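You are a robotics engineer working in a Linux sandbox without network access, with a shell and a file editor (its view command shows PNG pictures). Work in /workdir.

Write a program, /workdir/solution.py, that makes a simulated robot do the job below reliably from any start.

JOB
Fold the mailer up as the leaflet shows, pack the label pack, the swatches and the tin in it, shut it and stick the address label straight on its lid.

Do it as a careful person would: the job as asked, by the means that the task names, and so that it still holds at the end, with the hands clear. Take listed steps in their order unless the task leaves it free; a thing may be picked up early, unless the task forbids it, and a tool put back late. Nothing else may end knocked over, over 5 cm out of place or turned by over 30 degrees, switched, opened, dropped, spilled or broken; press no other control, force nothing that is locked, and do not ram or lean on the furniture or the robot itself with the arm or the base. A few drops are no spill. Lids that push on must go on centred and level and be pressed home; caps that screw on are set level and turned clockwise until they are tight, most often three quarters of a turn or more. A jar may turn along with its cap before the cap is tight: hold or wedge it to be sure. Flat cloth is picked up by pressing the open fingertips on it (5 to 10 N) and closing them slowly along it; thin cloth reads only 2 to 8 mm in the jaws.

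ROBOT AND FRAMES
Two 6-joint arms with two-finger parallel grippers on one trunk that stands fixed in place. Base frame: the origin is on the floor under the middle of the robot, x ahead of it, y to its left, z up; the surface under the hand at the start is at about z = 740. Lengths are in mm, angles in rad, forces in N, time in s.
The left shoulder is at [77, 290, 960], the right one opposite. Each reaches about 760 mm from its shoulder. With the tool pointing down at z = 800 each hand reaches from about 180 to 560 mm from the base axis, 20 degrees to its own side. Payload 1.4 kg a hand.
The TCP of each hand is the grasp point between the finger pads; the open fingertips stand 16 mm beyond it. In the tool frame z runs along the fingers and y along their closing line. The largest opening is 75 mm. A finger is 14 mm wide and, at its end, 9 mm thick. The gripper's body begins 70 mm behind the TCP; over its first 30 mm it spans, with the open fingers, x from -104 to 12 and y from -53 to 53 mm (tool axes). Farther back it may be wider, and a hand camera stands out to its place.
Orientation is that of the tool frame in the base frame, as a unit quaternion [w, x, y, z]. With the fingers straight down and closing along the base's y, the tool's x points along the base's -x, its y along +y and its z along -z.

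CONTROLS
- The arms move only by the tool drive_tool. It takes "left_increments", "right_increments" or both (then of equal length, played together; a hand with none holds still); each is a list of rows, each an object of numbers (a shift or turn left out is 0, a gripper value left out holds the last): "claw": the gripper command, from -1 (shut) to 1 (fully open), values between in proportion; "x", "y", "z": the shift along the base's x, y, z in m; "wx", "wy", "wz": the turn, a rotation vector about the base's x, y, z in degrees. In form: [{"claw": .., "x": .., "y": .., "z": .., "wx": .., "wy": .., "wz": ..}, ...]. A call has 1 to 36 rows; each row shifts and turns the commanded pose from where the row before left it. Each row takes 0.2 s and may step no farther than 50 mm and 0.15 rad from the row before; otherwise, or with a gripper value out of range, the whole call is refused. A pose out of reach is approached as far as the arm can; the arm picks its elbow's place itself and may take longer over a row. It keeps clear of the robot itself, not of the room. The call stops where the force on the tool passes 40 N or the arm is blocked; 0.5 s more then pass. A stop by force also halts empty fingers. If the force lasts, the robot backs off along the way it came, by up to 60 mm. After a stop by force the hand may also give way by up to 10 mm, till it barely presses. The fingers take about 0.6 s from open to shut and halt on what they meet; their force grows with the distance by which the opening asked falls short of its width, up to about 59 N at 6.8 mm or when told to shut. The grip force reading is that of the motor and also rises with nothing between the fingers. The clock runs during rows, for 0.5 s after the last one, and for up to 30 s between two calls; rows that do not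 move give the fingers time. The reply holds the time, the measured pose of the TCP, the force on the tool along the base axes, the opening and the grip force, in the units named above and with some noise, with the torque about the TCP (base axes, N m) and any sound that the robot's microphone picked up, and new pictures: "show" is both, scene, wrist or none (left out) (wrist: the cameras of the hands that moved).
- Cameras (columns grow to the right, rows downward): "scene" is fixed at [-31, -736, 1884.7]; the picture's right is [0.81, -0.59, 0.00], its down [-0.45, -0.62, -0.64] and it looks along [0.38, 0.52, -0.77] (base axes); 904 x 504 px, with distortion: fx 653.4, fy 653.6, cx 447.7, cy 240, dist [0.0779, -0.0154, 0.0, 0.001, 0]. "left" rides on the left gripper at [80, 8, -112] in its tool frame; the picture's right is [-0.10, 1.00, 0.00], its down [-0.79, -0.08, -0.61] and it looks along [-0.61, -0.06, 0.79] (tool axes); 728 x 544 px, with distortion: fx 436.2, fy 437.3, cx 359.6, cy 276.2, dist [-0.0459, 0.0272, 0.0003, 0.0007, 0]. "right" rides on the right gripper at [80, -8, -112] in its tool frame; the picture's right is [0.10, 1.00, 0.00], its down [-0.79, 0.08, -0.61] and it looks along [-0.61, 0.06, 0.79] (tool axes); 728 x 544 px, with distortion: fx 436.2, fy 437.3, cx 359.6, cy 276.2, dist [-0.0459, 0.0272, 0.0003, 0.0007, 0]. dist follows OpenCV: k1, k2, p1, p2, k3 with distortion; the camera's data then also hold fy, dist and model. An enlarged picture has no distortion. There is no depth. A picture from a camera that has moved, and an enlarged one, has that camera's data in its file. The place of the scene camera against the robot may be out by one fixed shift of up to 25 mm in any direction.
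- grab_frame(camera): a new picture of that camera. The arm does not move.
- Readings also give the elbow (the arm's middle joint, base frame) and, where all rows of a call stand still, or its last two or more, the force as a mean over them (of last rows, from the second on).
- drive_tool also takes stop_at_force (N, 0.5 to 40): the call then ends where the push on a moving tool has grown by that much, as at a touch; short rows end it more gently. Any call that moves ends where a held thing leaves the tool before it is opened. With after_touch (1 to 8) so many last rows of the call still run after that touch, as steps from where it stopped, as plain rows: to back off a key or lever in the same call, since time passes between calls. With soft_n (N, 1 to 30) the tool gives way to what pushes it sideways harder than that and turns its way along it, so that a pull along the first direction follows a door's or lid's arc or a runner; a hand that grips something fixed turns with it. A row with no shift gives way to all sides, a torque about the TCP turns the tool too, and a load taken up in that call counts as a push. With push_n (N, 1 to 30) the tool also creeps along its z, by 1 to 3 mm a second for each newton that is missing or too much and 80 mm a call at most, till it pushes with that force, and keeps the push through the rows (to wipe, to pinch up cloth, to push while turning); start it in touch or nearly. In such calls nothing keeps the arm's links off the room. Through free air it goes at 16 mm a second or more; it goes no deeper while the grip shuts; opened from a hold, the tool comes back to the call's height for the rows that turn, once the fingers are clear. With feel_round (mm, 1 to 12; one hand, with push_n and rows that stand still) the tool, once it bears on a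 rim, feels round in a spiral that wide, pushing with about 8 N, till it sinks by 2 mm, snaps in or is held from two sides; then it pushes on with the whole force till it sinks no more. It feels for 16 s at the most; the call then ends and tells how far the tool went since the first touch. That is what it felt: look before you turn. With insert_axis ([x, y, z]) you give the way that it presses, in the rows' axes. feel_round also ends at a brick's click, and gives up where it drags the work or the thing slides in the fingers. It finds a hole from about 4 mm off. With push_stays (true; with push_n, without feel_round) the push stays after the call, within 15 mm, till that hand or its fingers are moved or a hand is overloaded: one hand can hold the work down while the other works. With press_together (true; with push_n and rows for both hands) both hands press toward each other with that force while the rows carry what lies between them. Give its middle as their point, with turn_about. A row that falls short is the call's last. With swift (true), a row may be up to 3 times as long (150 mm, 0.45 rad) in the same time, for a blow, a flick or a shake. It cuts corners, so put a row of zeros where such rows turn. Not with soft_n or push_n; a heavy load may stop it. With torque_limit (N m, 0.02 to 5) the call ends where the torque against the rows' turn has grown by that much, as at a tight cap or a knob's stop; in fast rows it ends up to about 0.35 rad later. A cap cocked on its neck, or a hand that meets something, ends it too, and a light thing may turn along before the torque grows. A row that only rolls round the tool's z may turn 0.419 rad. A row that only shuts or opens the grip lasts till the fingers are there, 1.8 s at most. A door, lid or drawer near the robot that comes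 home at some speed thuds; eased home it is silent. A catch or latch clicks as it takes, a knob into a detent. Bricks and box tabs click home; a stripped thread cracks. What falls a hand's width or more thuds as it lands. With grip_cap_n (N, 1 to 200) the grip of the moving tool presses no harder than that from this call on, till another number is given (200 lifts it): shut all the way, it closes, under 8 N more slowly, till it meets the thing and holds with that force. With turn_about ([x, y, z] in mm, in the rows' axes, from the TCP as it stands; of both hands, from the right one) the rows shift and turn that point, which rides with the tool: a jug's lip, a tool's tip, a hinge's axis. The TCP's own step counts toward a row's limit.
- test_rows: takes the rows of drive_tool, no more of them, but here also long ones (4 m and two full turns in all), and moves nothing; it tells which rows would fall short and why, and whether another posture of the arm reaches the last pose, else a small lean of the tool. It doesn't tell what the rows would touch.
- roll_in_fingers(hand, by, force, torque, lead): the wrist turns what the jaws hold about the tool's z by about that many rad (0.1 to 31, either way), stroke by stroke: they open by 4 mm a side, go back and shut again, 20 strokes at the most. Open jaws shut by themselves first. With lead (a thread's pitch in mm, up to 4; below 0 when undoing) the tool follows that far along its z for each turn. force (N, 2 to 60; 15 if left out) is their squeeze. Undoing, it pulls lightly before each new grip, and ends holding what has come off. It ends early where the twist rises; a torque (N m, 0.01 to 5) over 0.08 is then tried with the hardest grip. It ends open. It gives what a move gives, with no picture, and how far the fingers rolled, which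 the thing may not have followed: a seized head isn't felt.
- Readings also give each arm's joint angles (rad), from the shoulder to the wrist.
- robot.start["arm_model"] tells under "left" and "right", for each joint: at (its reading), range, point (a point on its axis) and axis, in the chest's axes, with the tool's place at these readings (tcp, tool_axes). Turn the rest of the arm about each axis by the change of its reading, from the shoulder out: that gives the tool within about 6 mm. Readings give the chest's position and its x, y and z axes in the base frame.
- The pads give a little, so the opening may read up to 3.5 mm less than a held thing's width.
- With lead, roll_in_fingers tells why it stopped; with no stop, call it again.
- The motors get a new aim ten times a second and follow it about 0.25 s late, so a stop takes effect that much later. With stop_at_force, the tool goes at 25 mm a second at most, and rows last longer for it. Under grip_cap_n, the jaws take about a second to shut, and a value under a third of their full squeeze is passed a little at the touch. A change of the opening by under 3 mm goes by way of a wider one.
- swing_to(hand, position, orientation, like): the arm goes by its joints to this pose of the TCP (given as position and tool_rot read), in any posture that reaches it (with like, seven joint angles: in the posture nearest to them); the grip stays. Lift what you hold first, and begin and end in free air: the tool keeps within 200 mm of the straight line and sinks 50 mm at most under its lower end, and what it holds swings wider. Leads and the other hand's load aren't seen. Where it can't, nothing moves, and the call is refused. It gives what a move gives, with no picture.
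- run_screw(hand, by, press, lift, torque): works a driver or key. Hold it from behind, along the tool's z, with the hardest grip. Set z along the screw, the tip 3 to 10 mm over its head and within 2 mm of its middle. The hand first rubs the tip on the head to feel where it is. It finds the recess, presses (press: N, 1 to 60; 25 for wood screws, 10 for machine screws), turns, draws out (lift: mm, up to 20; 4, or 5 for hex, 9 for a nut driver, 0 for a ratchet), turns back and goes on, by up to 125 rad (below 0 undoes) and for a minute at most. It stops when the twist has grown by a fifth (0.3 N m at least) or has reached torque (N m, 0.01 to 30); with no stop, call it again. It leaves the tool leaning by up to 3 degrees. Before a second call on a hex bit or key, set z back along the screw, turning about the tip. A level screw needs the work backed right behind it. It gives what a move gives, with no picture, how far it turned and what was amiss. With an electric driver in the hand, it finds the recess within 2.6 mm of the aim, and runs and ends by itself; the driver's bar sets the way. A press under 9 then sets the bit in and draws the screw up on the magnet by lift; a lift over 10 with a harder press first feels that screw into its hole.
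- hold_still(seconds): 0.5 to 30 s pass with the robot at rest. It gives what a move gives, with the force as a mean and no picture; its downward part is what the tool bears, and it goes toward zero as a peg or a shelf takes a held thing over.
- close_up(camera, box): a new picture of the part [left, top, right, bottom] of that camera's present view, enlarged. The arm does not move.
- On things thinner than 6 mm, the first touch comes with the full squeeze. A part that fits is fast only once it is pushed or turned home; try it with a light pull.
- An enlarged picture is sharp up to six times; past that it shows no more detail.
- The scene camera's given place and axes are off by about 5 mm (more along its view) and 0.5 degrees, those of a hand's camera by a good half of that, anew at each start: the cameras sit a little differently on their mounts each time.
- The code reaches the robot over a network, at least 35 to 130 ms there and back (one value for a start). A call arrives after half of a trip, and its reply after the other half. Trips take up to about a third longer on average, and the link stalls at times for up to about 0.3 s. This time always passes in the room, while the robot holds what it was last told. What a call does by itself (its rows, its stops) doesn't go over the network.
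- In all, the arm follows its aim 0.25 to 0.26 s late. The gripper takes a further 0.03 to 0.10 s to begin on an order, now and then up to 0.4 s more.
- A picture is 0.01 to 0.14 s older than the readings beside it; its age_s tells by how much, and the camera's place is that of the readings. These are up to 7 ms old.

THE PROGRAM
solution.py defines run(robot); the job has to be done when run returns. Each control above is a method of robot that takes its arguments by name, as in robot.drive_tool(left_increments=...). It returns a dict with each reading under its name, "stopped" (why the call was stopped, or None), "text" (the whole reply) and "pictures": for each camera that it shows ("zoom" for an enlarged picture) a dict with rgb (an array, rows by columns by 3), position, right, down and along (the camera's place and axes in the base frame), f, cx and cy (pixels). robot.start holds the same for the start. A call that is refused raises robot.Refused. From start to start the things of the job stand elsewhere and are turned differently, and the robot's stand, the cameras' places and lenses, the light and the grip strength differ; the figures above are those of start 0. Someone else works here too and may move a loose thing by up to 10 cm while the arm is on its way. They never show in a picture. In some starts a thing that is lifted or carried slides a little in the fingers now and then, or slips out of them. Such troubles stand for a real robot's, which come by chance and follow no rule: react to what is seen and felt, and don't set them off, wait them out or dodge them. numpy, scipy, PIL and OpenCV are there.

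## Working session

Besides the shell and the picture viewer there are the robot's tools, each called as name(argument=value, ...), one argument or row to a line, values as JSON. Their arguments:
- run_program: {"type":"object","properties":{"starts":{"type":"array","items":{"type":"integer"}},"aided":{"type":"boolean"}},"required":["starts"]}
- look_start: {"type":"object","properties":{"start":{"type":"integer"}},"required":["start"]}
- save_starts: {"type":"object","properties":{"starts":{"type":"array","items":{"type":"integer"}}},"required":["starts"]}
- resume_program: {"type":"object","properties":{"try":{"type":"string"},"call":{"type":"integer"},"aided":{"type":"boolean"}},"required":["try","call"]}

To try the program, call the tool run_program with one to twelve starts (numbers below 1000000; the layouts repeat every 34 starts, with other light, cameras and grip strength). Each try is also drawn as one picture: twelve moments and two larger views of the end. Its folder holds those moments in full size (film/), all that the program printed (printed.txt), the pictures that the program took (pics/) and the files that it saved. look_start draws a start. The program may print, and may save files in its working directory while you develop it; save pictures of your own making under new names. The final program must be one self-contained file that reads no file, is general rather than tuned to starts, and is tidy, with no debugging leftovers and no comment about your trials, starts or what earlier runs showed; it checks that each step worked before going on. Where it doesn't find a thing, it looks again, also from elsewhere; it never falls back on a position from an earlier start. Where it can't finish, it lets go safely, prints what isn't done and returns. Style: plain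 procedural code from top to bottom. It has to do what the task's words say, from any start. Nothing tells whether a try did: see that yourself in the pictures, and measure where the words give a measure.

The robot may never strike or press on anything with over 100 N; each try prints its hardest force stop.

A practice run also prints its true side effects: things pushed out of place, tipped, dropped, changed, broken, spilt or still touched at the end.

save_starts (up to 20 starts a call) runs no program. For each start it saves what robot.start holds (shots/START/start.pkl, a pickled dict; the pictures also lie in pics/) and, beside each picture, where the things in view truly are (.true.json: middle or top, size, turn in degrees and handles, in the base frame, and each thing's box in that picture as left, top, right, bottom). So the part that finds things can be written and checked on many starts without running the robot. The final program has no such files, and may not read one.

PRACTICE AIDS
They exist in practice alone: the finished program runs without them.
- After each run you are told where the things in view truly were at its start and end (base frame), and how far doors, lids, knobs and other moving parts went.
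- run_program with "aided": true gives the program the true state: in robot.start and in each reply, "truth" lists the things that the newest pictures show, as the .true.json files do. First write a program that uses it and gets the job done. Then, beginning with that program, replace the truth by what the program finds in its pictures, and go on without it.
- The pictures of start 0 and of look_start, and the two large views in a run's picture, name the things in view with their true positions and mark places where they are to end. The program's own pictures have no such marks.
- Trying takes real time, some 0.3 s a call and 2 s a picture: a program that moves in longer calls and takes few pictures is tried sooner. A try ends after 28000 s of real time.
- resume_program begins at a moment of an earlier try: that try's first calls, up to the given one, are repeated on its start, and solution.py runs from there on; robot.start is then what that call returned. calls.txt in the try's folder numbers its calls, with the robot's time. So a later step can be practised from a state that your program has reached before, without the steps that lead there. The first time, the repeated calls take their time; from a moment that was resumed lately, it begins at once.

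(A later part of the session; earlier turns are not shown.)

resume_program(
  try="runs/032_start7",
  call=37,
  aided=true,
)

```text
start 7: the program ran to its end; ended at 522 s after 263 calls; force stops 1, the hardest at 40 N; side effects: sample box right roll is still touched; sample box right inner is still touched; picture: runs/045_start7/film.png
truly, at the start (base frame, mm): mailer middle [362.0, -96.0, 741.0], turned -94.0 degrees; label pack middle [389.0, 230.0, 748.0], turned -74.0 degrees; mailer inside top [366.0, -96.0, 743.0], turned -94.0 degrees; address label middle [540.0, -438.0, 815.0], turned -63.0 degrees; mailer left front ear middle [282.0, 31.0, 741.0], turned to -0.0 degrees (shut 90.0, open 0.0); mailer right outer wall middle [353.0, -226.0, 741.0], turned to -0.0 degrees (shut 90.0, open 0.0); mailer right wall top middle [351.0, -260.0, 741.0], turned to 0.0 degrees (shut 90.0, open 0.0); mailer right front ear middle [265.0, -210.0, 741.0], turned to -0.0 degrees (shut 90.0, open 0.0); mailer left outer wall middle [372.0, 34.0, 741.0], turned to -0.0 degrees (shut 90.0, open 0.0); mailer right back ear middle [443.0, -223.0, 741.0], turned to 0.0 degrees (shut 90.0, open 0.0); mailer left wall top middle [374.0, 69.0, 741.0], turned to 0.0 degrees (shut 90.0, open 0.0); mailer right inner wall middle [348.0, -295.0, 741.0], turned to 0.0 degrees (shut 90.0, open 0.0); mailer left inner wall middle [377.0, 103.0, 741.0], turned to 0.0 degrees (shut 90.0, open 0.0); mailer front wall middle [272.0, -89.0, 741.0], turned to 0.0 degrees (shut 90.0, open 0.0); mailer back wall middle [453.0, -102.0, 741.0], turned to -0.0 degrees (shut 90.0, open 0.0); mailer left back ear middle [460.0, 19.0, 741.0], turned to 0.0 degrees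 (shut 90.0, open 0.0)
truly, at the end (base frame, mm): mailer middle [347.0, -26.0, 741.0], turned -88.0 degrees; label pack middle [265.0, 475.0, 748.0], turned 40.0 degrees; mailer inside top [351.0, -26.0, 743.0], turned -88.0 degrees; swatches middle [363.0, 394.0, 748.0], turned -22.0 degrees; tin middle [265.0, -374.0, 748.0], turned 79.0 degrees; address label middle [540.0, -438.0, 815.0], turned -63.0 degrees; mailer right outer wall middle [350.0, -130.0, 773.0], turned to 79.8 degrees (shut 90.0, open 0.0); mailer right inner wall middle [350.0, -107.0, 800.0], turned to 117.0 degrees (shut 90.0, open 0.0); mailer right front ear middle [316.0, -119.0, 773.0], turned to 96.8 degrees (shut 90.0, open 0.0); mailer right wall top middle [351.0, -136.0, 807.0], turned to 2.9 degrees (shut 90.0, open 0.0); mailer left inner wall middle [341.0, 171.0, 752.0], turned to 18.8 degrees (shut 90.0, open 0.0); mailer right back ear middle [439.0, -119.0, 768.0], turned to 89.9 degrees (shut 90.0, open 0.0); mailer front wall middle [287.0, -28.0, 773.0], turned to 88.0 degrees (shut 90.0, open 0.0); mailer left wall top middle [342.0, 139.0, 742.0], turned to 0.3 degrees (shut 90.0, open 0.0); mailer back wall middle [438.0, -24.0, 742.0], turned to 0.1 degrees (shut 90.0, open 0.0); mailer left outer wall middle [343.0, 104.0, 742.0], turned to 0.4 degrees (shut 90.0, open 0.0)
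truly, parts that move: mailer left front ear turns from 90 (shut) to 0 (open) degrees: -0 at the start, -64 to 171.7 on the way, 92.7 at the end; mailer right outer wall turns from 90 (shut) to 0 (open) degrees: -0 at the start, -0.2 to 90.5 on the way, 79.8 at the end; mailer right wall top turns from 90 (shut) to 0 (open) degrees: 0 at the start, -0.2 to 11.9 on the way, 2.9 at the end; mailer right front ear turns from 90 (shut) to 0 (open) degrees: -0 at the start, -58.1 to 172 on the way, 96.8 at the end; mailer left outer wall turns from 90 (shut) to 0 (open) degrees: -0 at the start, -0.2 to 1.6 on the way, 0.4 at the end; mailer right back ear turns from 90 (shut) to 0 (open) degrees: 0 at the start, 0 to 172 on the way, 89.9 at the end; mailer left wall top turns from 90 (shut) to 0 (open) degrees: 0 at the start, -1 to 11.1 on the way, 0.3 at the end; mailer right inner wall turns from 90 (shut) to 0 (open) degrees: 0 at the start, 0 to 117.2 on the way, 117 at the end
```

```bash
cd /workdir; ./lg 200 4
```

```text
[40 74s] ==>  box=[362, -96, 741],-94,t0
[46 89s] slide stopped time: 89.2
left_position: [323.2, 62.9, 762.3]
left_tool_rot: [0.105, 0.359, 0.9
[48 90s] ==> rfe=1 box=[376, -63, 741],-40,t0
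[53 101s] ==> lW=1 rfe=1 box=[406, -40, 742],-1,t0
[64 122s] ==> F=12 lW~1 rfe=1 box=[407, -45, 742],-1,t0
[71 137s] ==> F=20 lW~1 rfe=1 box=[407, -48, 742],-1,t0
[83 159s] over149  r:tip[ 54.8 -21.   26.9] err[ -7.2 -14.7   3.5] F[ -4.4 -12.5  21. ] w0 F=147 lfe=-25 lW~1 rfe=-25 box=[407, -47, 741],0,t0
[85 160s] more156  r:tip[ 54.8 -18.4  21.9] err[ -7.2 -12.   -1.6] F[-0.8 -9.9 21.5] w0 F=155 lfe=-54 lW~1 rfe=-54 box=[407, -47, 741],0,t0
[87 161s] more160  r:tip[ 54.6 -17.1  19.5] err[ -7.4 -10.8  -4. ] F[ -3.1 -10.9  26.1] w0 F=157 lfe=-64 lW~1 rfe=-58 box=[407, -47, 741],0,t0
[91 168s] ==> F=85 lfe=-31 lW=1 rfe~-58 box=[407, -47, 742],0,t0
[101 188s] ==> F=85 lfe=-31 lW~1 rfe=-28 box=[368, -24, 742],-98,t0
[101 188s] CHECKPOINT a call 101
[112 210s] ==> F=85 lfe~-31 lW~1 rfe=-28 rbe=1 rP=1 rI=10 rW=1 box=[368, -26, 742],-98,t0
[121 228s] ==> F=85 lfe~-31 lW~1 rfe=-28 rbe=1 rP=1 rI=23 rW=1 box=[367, -28, 742],-98,t0
[133 250s] ==> F=85 lfe=-31 lP=1 lI=10 lW=1 rfe~-28 rbe~1 rP=1 rI=23 rW~1 box=[367, -26, 742],-98,t0
[140 265s] ==> F=85 lfe=-31 lI=19 lW=1 rfe~-28 rbe~1 rP=1 rI=23 rW~1 box=[367, -25, 742],-98,t0
[152 287s] ==> F=85 lfe~-31 lI~19 lW~1 rfe=-28 rbe=15 rP=1 rI=23 rW=1 box=[366, -28, 741],-98,t0
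[159 302s] ==> F=85 lfe~-31 lI~19 lW~1 rfe=-28 rbe=22 rP=1 rI=23 rW=1 box=[366, -31, 742],-98,t0
[177 327s] over167  r:tip[60.2 85.4 12.8] err[11.3  0.4 -4.4] F[ 5.9 -2.6  5. ] w0 F=85 lfe=-31 lI~19 lW~1 rfe~-28 rbe=172 rP~1 rI~23 rW=1 box=[366, -31, 741],-98,t0
[180 332s] ==> F=85 lfe=-31 lI~19 lW~1 rfe~-28 rbe=91 rP=1 rI=23 rW~1 box=[366, -31, 742],-98,t0
[188 351s] ==> F=85 lfe=-31 lbe=15 lI=19 lW~1 rfe~-28 rbe=91 rP~1 rI=23 rW~1 box=[366, -28, 742],-98,t0
[195 367s] ==> F=85 lfe=-31 lbe=23 lI=19 lW~1 rfe~-28 rbe=91 rP~1 rI=23 rW~1 box=[367, -24, 742],-98,t0
[212 392s] over169  l:tip[-59.1  82.9  12.3] err[-10.2  -2.1  -4.9] F[-4.5 -4.8  4.5] w0 F=84 lfe~-31 lbe=172 lI~19 rfe=-28 rbe=91 rP=1 rI~23 rW~1 box=[367, -24, 741],-98,t0
[215 397s] ==> F=84 lfe~-31 lbe=91 lI~19 rfe=-28 rbe=91 rP=1 rI~23 rW~1 box=[367, -24, 742],-98,t0
[215 397s] CHECKPOINT b call 215
[227 418s] 50  r:tip[130.4 -43.8  12.6] err[ 3.4 -4.7 -3.4] F[ 2.6 -2.3  3. ] w0 F=89 lfe=-31 lbe=91 lI~19 rfe=49 rbe=91 rP=1 rI=22 rW~1 box=[370, -27, 742],-99,t0
[229 420s] 130  r:tip[ 97.3 -56.1   9.7] err[18.4  4.3 -6.3] F[12.1 -5.3 17.5] w60 F=89 lfe=-31 lbe=91 lI~19 rfe=112 rbe=91 rP=1 rI=22 rW~1 box=[371, -25, 741],-98,t0
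[231 423s] squeezed  r:tip[ 72.8 -52.   13.1] err[ 0.8  5.  -2.9] F[ 1.5 -1.5  0.5] w6 F=89 lfe=-31 lbe=91 lI~19 rfe=172 rbe=91 rP=1 rI=22 rW~1 box=[371, -25, 742],-98,t0
[235 429s] ==> F=85 lfe=-31 lbe=91 lI~19 rfe=91 rbe=91 rP=1 rI=22 rW~1 box=[370, -25, 742],-98,t0
[246 451s] 50  l:tip[-129.2  -43.2   15.3] err[-2.1 -4.1 -0.7] F[-2.2 -3.1  2.1] w0 F=90 lfe=53 lbe=91 lI=19 rfe=91 rbe=91 rP=1 rI~22 rW~1 box=[372, -23, 742],-98,t0
[248 453s] 130  l:tip[-85.  -61.3  13.5] err[-6.1 -0.9 -2.5] F[-0.1  2.2 -1.7] w60 F=90 lfe=137 lbe=91 lI=19 rfe=91 rbe=91 rP=1 rI~22 rW~1 box=[372, -23, 742],-98,t0
[250 455s] squeezed  l:tip[-74.9 -53.5  15.9] err[-2.9  3.5 -0.1] F[-0.  -1.3  1. ] w6 F=90 lfe=172 lbe=91 lI=19 rfe=91 rbe=91 rP=1 rI~22 rW~1 box=[372, -23, 742],-98,t0
[254 461s] ==> F=86 lfe=93 lbe=91 lI=19 rfe=91 rbe=91 rP=1 rI~22 rW~1 box=[372, -23, 742],-98,t0
[254 461s] CHECKPOINT c call 254
[266 481s] gripped  l:tip[-94.1 107.1  35.1] err[ 0.9  2.5 -1. ] F[ 1.7  1.5 -0.7] w27 F=86 lfe~93 lbe=91 lI~19 rfe=91 rbe=91 rP=1 rI~22 rW~1 box=[372, -23, 741],-98,t0
[268 484s] 60  l:tip[-97.3  32.1  39.3] err[ -2.3 -15.9 -14.3] F[ 1.1  6.  -0.2] w2 F=86 B=13 lfe=93 lbe=88 lI~19 rfe=91 rbe=88 rP=1 rI~22 rW~1 box=[363, -24, 741],-92,t0
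[272 491s] ==> F=85 B=4 lfe=93 lbe=89 lI=19 rfe~91 rbe=88 rP~1 rI~22 rW~1 box=[347, -21, 742],-89,t0
[281 503s] (26, 50, 75)  r:tip[225.3  -1.1  73.6] err[ 6.1 -1.1 -0.8] F[ 2.  -0.6 -1.5] w75 F~85 B=3 lfe=93 lbe=92 lO=2 lI=19 rfe~91 rbe~88 rO=14 rP=12 rI=50 rW~1 box=[346, -20, 744],-89,t2
[283 506s] (90, 68, 75)  r:tip[98.8 -3.2 84.3] err[-1.3 -3.2 -3. ] F[ 1.9 -2.2  1.5] w75 F~85 B=2 lfe=93 lbe=90 lO=1 lI=19 rfe=91 rbe~88 rO=90 rP=11 rI=68 rW~1 box=[346, -20, 742],-89,t0
[285 508s] (92, 148, 75)  r:tip[88.7  5.4 32.9] err[-15.9   5.4   2.5] F[-2.9 -0.6  2.7] w75 F=85 B~2 lfe=93 lbe=90 lI~19 rfe=88 rbe=90 rO=82 rP=7 rI=117 rW~1 box=[347, -21, 741],-88,t0
[287 509s] (90, 172, 16)  r:tip[89.   4.6 30.1] err[-3.1  4.6  6.6] F[0.1 0.6 8.6] w60 F=86 B~2 lfe=93 lbe=87 lI~19 rfe=94 rbe=90 rO=77 rP=4 rI=113 rW~1 box=[346, -26, 741],-87,t0
[289 511s] squeezed  r:tip[88.4  4.2 29.1] err[-1.6  4.2  6.7] F[ 2.3 -2.7 10. ] w60 F=86 B~2 lfe=93 lbe=87 lI~19 rfe=96 rbe=90 rO=77 rP=4 rI=113 rW~1 box=[346, -26, 741],-87,t0
[291 512s] ==> F=87 B~2 lfe=93 lbe=87 lI~19 rfe=102 rbe=90 rO=81 rP=3 rI=114 rW~1 box=[346, -26, 741],-87,t0
[298 521s]    ~ left hand out of reach, approached as far as the arm can: row 1 (row 1: the arm would meet the robot's body; short by 6.0 mm and 0.017 rad)
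[299 522s] EXC Stopped('the arm was stopped: it could not go on') [('run', 'roll_side(job,-1)'), ('roll_side', 'approach_edge(job, arm, path[0].pose, out, 75)'), ('approach_edge', 'move(job, arm, poin
[300 522s] F=88 lfe~93 lbe~87 lI=19 rfe=97 rbe=90 rO=80 rP=3 rI=117 rW~1 box=[347, -26, 741],-88,t0
```

```bash
cd /workdir && ls src runs | tail -80 && wc -l src/*
```

```text
runs:
003_start3
004_start7
005_start10
006_start27
007_start14
008_start12
009_start7
010_start7
011_start7
012_start7
013_start7
014_start7
015_start7
016_start7
017_start7
018_start7
019_start7
020_start7
021_start7
022_start7
023_start7
024_start7
025_start7
026_start7
027_start7
028_start7
029_start7
030_start7
031_start7
032_start7
033_start7
034_start7
035_start7
036_start7
037_start7
038_start7
039_start7
040_start7
041_start7
042_start7
043_start7
044_start7
045_start7

src:
a_core.py
b_card.py
b_vis.py
c_act.py
d_fold.py
dev.py
e1.py
e2.py
kin0.py
vis0.py
x1.py
x10.py
x2.py
x3.py
x4.py
x5.py
x6.py
x7.py
x8.py
x9.py
z_wrap.py
  313 src/a_core.py
   47 src/b_card.py
  179 src/b_vis.py
  120 src/c_act.py
  274 src/d_fold.py
   97 src/dev.py
   30 src/e1.py
   16 src/e2.py
   41 src/kin0.py
   48 src/vis0.py
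   22 src/x1.py
   33 src/x10.py
   16 src/x2.py
   12 src/x3.py
   17 src/x4.py
   15 src/x5.py
   17 src/x6.py
   33 src/x7.py
    9 src/x8.py
   26 src/x9.py
    9 src/z_wrap.py
 1374 total
```

```bash
cd /workdir && cat src/a_core.py src/b_card.py
```

```text
from types import SimpleNamespace

import cv2
import numpy as np
from scipy.optimize import least_squares
from scipy.spatial.transform import Rotation

# Lengths are in mm and forces in N. Angles given by hand are in degrees.
TABLE = 740.0
CARD = 3.0
HANDS = ("left", "right")
X, Y, Z = np.eye(3)


class Trouble(Exception):
    """A step that cannot be finished."""


class Stopped(Trouble):
    """A move that the robot broke off."""


# ---------------------------------------------------------------- geometry

def rotation(vector):
    return cv2.Rodrigues(np.asarray(vector, float))[0]


def rotation_vector(matrix):
    return Rotation.from_matrix(matrix).as_rotvec()


def frame(matrix=np.eye(3), point=(0, 0, 0)):
    result = np.eye(4)
    result[:3, :3] = matrix
    result[:3, 3] = point
    return result


def shift(x=0.0, y=0.0, z=0.0):
    return frame(point=(x, y, z))


def turn(axis, degrees, point=(0, 0, 0)):
    matrix = rotation(unit(axis) * np.radians(degrees))
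    return frame(matrix, np.asarray(point, float) - matrix @ point)


def flat(x, y, yaw, z=TABLE):
    return shift(x, y, z) @ turn(Z, yaw)


def yaw_of(pose):
    return np.degrees(np.arctan2(pose[1, 0], pose[0, 0]))


def wrap(degrees):
    return (degrees + 180) % 360 - 180


def unit(vector):
    return np.asarray(vector, float) / np.linalg.norm(vector)


def inverse(pose):
    return frame(pose[:3, :3].T, -pose[:3, :3].T @ pose[:3, 3])


def carry(pose, points):
    return np.asarray(points, float) @ pose[:3, :3].T + pose[:3, 3]


def difference(goal, pose):
    return np.r_[goal[:3, 3] - pose[:3, 3], rotation_vector(goal[:3, :3] @ pose[:3, :3].T)]


def between(first, second, part):
    step = difference(second, first) * part
    return frame(rotation(step[3:]) @ first[:3, :3], first[:3, 3] + step[:3])


# ---------------------------------------------------------------- arms

JOINTS = [0, 1, 3, 4, 5, 6]
TIP = 16.0
STIFFNESS = np.array([80, 80, 80, 10, 10, 10.0])
PLAY = np.array([3.5, 2.0, 1.3, 3.0, 4.2, 4.0]) / 1000
FRICTION = np.array([[5, 26, 17, 22, 15, 18], [5, 22, 16, 22, 15, 18]]) / 1000
SAG = np.array([0, 0.6, 4.0, 4.5, 6.0, 0]) / 1000
ERROR_SPREAD = np.array([0.02, 0.02, 0.025, 0.035, 0.035, 0.06] + [0.008] * 3 + [4.0] * 3
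                        + [0.005] * 3 + [3.0] * 3)


def make_arm(start, name):
    model = start["arm_model"][name]
    chest = np.array([0, 0, round(start["chest position"][2])])
    axes = np.array(model["axis"])[JOINTS]
    arm = SimpleNamespace(
        name=name, side=1 if name == "left" else -1,
        zero=np.array(model["at"])[JOINTS], limits=np.array(model["range"])[JOINTS],
        points=np.array(model["point"])[JOINTS] + chest,
        axes=axes / np.linalg.norm(axes, axis=1)[:, None],
        tool=frame(Rotation.from_matrix(np.array(model["tool_axes"]).T).as_matrix(),
                   np.array(model["tcp"]) + chest),
        error=np.zeros(18), lag=np.zeros(6), friction=FRICTION.copy(), opening=75.0,
        push=np.zeros(3), touch=TIP * Z)
    arm.joints = arm.zero.copy()
    arm.lens = inverse(read_pose(start, name)) @ camera_pose(start["pictures"][name])
    return arm


def read_pose(reply, name):
    w, x, y, z = reply[name + "_tool_rot"]
    return frame(Rotation.from_quat([x, y, z, w]).as_matrix(), reply[name + "_position"])


def chain(arm, joints):
    """The tool's pose by the robot's own model, with each joint's axis and a point on it."""
    matrix, offset = np.eye(3), np.zeros(3)
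    axes, points = np.empty((6, 3)), np.empty((6, 3))
    for i in range(6):
        axes[i], points[i] = matrix @ arm.axes[i], matrix @ arm.points[i] + offset
        matrix = matrix @ rotation(arm.axes[i] * (joints[i] - arm.zero[i]))
        offset = points[i] - matrix @ arm.points[i]
    return frame(matrix, offset) @ arm.tool, axes, points


def jacobian(pose, axes, points):
    return np.vstack([np.cross(axes, pose[:3, 3] - points).T, axes.T])


def weight_torques(pose, axes, points):
    middles = np.array([points[0], (points[1] + points[2]) / 2, (points[2] + points[3]) / 2,
                        points[4], points[4], (2 * points[5] + pose[:3, 3]) / 3])
    weights = np.array([0, 1.3, 1.0, 0.8, 0, 0.8]) * 9.8e-3
    levers = (np.cumsum((middles * weights[:, None])[::-1], 0)[::-1]
              - points * np.cumsum(weights[::-1])[::-1, None])
    return axes[:, 1] * levers[:, 0] - axes[:, 0] * levers[:, 1]


def true_pose(arm, joints, lag, error=None):
    """Where the tool really is: the motors' angles with offsets, play and sag, on a leaning base."""
    error = arm.error if error is None else error
    bent = joints + error[:6] - PLAY * lag + SAG * weight_torques(*chain(arm, joints))
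    lean = rotation(error[6:9])
    return frame(lean, arm.points[0] - lean @ arm.points[0] + error[9:12]) @ chain(arm, bent)[0]


def solve(arm, goal, seed, lag=None):
    """Joint angles for a pose (by the true model if lag is given) and how far they fall short."""
    scale = np.array([1, 1, 1, 200, 200, 200.0])
    joints = np.array(seed, float)
    for _ in range(40):
        links = chain(arm, joints)
        miss = difference(goal, links[0] if lag is None else true_pose(arm, joints, lag)) * scale
        if np.abs(miss).max() < 0.05:
            break
        slope = jacobian(*links) * scale[:, None]
        step = np.linalg.solve(slope.T @ slope + 9 * np.eye(6), slope.T @ miss)
        joints = np.clip(joints + step * min(1, 0.4 / (np.abs(step).max() + 1e-9)), *arm.limits.T)
    return joints, np.linalg.norm(miss)


def take_readings(job, reply):
    job.reply = reply
    for arm in job.arms:
        if arm.name + "_position" in reply:
            before = arm.joints
            arm.joints = solve(arm, read_pose(reply, arm.name),
                               np.array(reply[arm.name + "_joint angles"])[JOINTS])[0]
            arm.moved = arm.joints - before
            arm.width = reply[arm.name + "_width"]
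            arm.force = np.array(reply[arm.name + "_wrist_force"])
            arm.pose = true_pose(arm, arm.joints, arm.lag)


def take_over(job, arm):
    """Set the arm's commanded pose to where it stands, so that the command is known."""
    pose = chain(arm, arm.joints)[0]
    x, y, z, w = Rotation.from_matrix(pose[:3, :3]).as_quat()
    arm.command, arm.aim, arm.lead = arm.joints.copy(), arm.joints.copy(), np.zeros(6)
    take_readings(job, job.robot.swing_to(hand=arm.name, position=pose[:3, 3].tolist(),
                                          orientation=[float(w), float(x), float(y), float(z)]))
    arm.goal, arm.push, arm.touch = arm.pose, np.zeros(3), TIP * Z


def point(pose, opening=None, push=None, speed=None):
    """A waypoint: the tool's pose, the opening, the force to press with and the speed to it."""
    return SimpleNamespace(pose=pose, opening=opening, push=push, speed=speed)


def plan_steps(arms, paths, speed):
    """Cut the arms' paths into rows of equal number: (pose, opening, push) for each."""
    states = [(arm.goal, arm.opening, arm.push) for arm in arms]
    steps = [[] for _ in arms]
    for stage in range(max(len(path) for path in paths)):
        goals, count = [], 1
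        for (pose, opening, push), path in zip(states, paths):
            way = path[stage] if stage < len(path) else point(pose, push=push)
            way = way if isinstance(way, SimpleNamespace) else point(way)
            goal = (way.pose, opening if way.opening is None else way.opening,
                    np.zeros(3) if way.push is None else np.asarray(way.push, float))
            gap = difference(goal[0], pose)
            length = max(np.linalg.norm(gap[:3]), 260 * np.linalg.norm(gap[3:]))
            count = max(count, int(np.ceil(length / (0.2 * (way.speed or speed)) - 0.05)))
            goals.append(goal)
        for rows, state, goal in zip(steps, states, goals):
            for part in np.arange(1, count + 1) / count:
                rows.append((between(state[0], goal[0], part), goal[1], state[2] + (goal[2] - state[2]) * part))
        states = goals
    return steps


def joint_commands(arm, steps):
    """Commands that lead each joint by its friction, and by the torque for the wanted push."""
    commands = []
    for pose, opening, push in steps:
        joints, short = solve(arm, pose, arm.aim, arm.lag)
        if short > 6:
            raise Trouble(f"the {arm.name} hand cannot reach {np.round(pose[:3, 3])}")
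        arm.lag = np.clip(arm.lag + (joints - arm.aim) / 0.003, -1, 1)
        arm.aim = solve(arm, pose, joints, arm.lag)[0]
        arm.goal, arm.opening, arm.push = pose, opening, push
        commands.append((arm.aim + lead_of(arm), opening))
    return commands


def lead_of(arm):
    pose, axes, points = chain(arm, arm.aim)
    torque = np.cross(axes, carry(pose, arm.touch) - points) @ arm.push / 1000
    return arm.lag * np.where(arm.lag > 0, arm.friction[1], arm.friction[0]) + torque / STIFFNESS


def send(job, arms, commands, **options):
    """Play joint commands as rows of drive_tool."""
    rows = [[] for _ in arms]
    for stage in zip(*commands):
        ends = [chain(arm, np.clip(joints, *arm.limits.T))[0] for arm, (joints, _) in zip(arms, stage)]
        starts = [chain(arm, arm.command)[0] for arm in arms]
        gaps = [difference(end, start) for end, start in zip(ends, starts)]
        count = int(np.ceil(max(1e-3, *(max(np.linalg.norm(g[:3]) / 49, np.linalg.norm(g[3:]) / 0.148)
                                        for g in gaps))))
        for arm, own, gap, (joints, opening) in zip(arms, rows, gaps, stage):
            values = np.r_[gap[:3] / 1000, np.degrees(gap[3:])] / count
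            row = dict(zip(("x", "y", "z", "wx", "wy", "wz"), values.tolist()))
            own += [dict(row, claw=float(np.clip(opening / 37.5 - 1, -1, 1)))] * count
            arm.command = np.clip(joints, *arm.limits.T)
    calls = int(np.ceil(len(rows[0]) / 36))
    size = int(np.ceil(len(rows[0]) / calls))
    for first in range(0, len(rows[0]), size):
        reply = job.robot.drive_tool(**{arm.name + "_increments": own[first:first + size]
                                        for arm, own in zip(arms, rows)}, **options)
        take_readings(job, reply)
        job.sounds += reply["text"].count("click")
        if reply["stopped"] or "out of reach" in reply["text"]:
            for arm in arms:
                take_over(job, arm)
            raise Stopped("the arm was stopped: " + (reply["stopped"] or "it could not go on"))


def move(job, *pairs, speed=120, within=None, **options):
    """Move arms along their paths together: move(job, arm, path, other arm, its path)."""
    arms = pairs[0::2]
    paths = [path if isinstance(path, list) else [path] for path in pairs[1::2]]
    steps = plan_steps(arms, paths, speed)
    send(job, arms, [joint_commands(arm, own) for arm, own in zip(arms, steps)], **options)
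    for _ in range(4 if within else 0):
        off = [arm for arm in arms if not arm.push.any() and np.linalg.norm(arm.force) < 7
               and np.linalg.norm(carry(arm.goal, TIP * Z) - carry(arm.pose, TIP * Z)) > within]
        if not off:
            break
        send(job, off, [[(trim(arm), arm.opening)] for arm in off])


def trim(arm):
    """A command that takes up what the joints still lack."""
    lack = arm.aim - arm.joints
    needed = np.abs(lack) > np.array([0.0012, 0.0012, 0.0015, 0.0025, 0.003, 0.006])
    onward = np.sign(lack) * arm.lag > 0.9
    band = np.where(lack > 0, arm.friction[1], arm.friction[0])
    command = np.where(onward, arm.command + lack, arm.aim + np.sign(lack) * band * 0.8)
    arm.lag = np.where(needed, np.sign(lack), arm.lag)
    arm.aim = solve(arm, arm.goal, arm.aim, arm.lag)[0]
    return np.where(needed, command, arm.command - 0.2 * (arm.command - arm.joints))


def swing(job, *pairs, speed=0.55):
    """Move arms by their joints through free air: swing(job, arm, pose, other arm, its pose)."""
    arms, goals = pairs[0::2], pairs[1::2]
    ends = [solve(arm, goal, posture(arm, goal), arm.lag)[0] for arm, goal in zip(arms, goals)]
    count = max(int(np.abs(end - arm.aim).max() / (0.2 * speed)) + 1 for arm, end in zip(arms, ends))
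    paths = [[true_pose(arm, arm.aim + (end - arm.aim) * k / count, arm.lag) for k in range(1, count)] + [goal]
             for arm, end, goal in zip(arms, ends, goals)]
    move(job, *(item for pair in zip(arms, paths) for item in pair), speed=400)


def posture(arm, goal):
    """A plain elbow-up posture to begin the search for a far pose from."""
    wrist = carry(goal, [-44, 0, -167]) - arm.points[0]
    heading = np.arctan2(wrist[1], wrist[0])
    roll = wrap(np.degrees(np.arctan2(-goal[0, 1], goal[1, 1]) - heading))
    return np.array([-arm.side * heading, 0.6, 1.5, 1.0, 1.57, np.radians(np.clip(roll, -110, 110)) * arm.side])


def hand(place, heading=0.0, lean=(0, 0, 0), grip=(0, 0, TIP)):
    """The tool's pose with its point `grip` at `place`. The fingers point down, the camera looks
    toward `heading`, and then the hand leans toward the direction of `lean` by its length in degrees."""
    pose = turn(Z, heading) @ frame(np.diag([-1.0, 1, -1]))
    if np.any(lean):
        pose = turn(np.cross(Z, lean), np.linalg.norm(lean)) @ pose
    return shift(*place) @ pose @ shift(*-np.asarray(grip, float))


# ---------------------------------------------------------------- the mailer

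def mirrored(half):
    return half + [(-x, y) for x, y in half[::-1]]


def make_panels():
    """Each panel's parent, the way it points when flat, its crease's distance and its outline.
    The mailer's x runs along its long side and its y toward the lid."""
    panels = {
        "base": (None, Y, 0, mirrored([(98.3, -59), (98.3, 59)])),
        "front": ("base", -Y, 59, mirrored([(0.1, -110.8), (5, -112.2), (9, -116.2), (11, -121.6),
                                            (95, -121.6), (95, -59)])),
        "back": ("base", Y, 59, mirrored([(95, 59), (95, 122)])),
        "lid": ("back", Y, 122, mirrored([(87.3, 122), (87.3, 236.4)])),
        "tuck": ("lid", Y, 236.4, mirrored([(82.2, 236.4), (82.2, 271.3), (80.5, 278.3), (75.5, 286.3),
                                            (68, 290.8), (60, 292.6)]))}
    ear = [(95, 62.2), (145.4, 62.2), (149.3, 66), (149.3, 103.7), (124.6, 117.5), (95, 119.8)]
    wing = [(87.3, 124.6), (95, 125.6), (104, 129.6), (114, 136.7), (122, 146.2), (132, 159.3),
            (140.4, 172.6), (140.4, 210.6), (87.3, 229.4)]
    inner = [(168.1, -55.8), (228.2, -53), (228.2, -42), (231, -40), (231, -22), (228.2, -20)]
    for side in (-1, 1):
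        for name, parent, crease, outline in (
                ("front ear", "front", 95, [(x, -y) for x, y in ear[::-1]]),
                ("back ear", "back", 95, ear),
                ("wing", "lid", 87.3, wing),
                ("outer", "base", 98.3, [(98.3, -59), (103, -60.2), (161.3, -60.2), (161.3, 60.2),
                                         (103, 60.2), (98.3, 59)]),
                ("top", ("outer", side), 161.3, [(161.3, -56), (168.1, -55.8), (168.1, 55.8), (161.3, 56)]),
                ("inner", ("top", side), 168.1, inner + [(x, -y) for x, y in inner[::-1]])):
            panels[name, side] = (parent, side * X, crease, [(side * x, y) for x, y in outline[::side]])
    return {name: SimpleNamespace(parent=parent, out=out, crease=crease, outline=np.array(outline, float))
            for name, (parent, out, crease, outline) in panels.items()}


PANELS = make_panels()


def panel_pose(name, angles):
    """How a panel has moved from where it lay in the flat blank, for these angles of the creases."""
    panel = PANELS[name]
    if panel.parent is None:
        return np.eye(4)
    fold = turn(np.cross(panel.out, Z), angles.get(name, 0), panel.out * panel.crease + Z * CARD / 2)
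    return panel_pose(panel.parent, angles) @ fold
```

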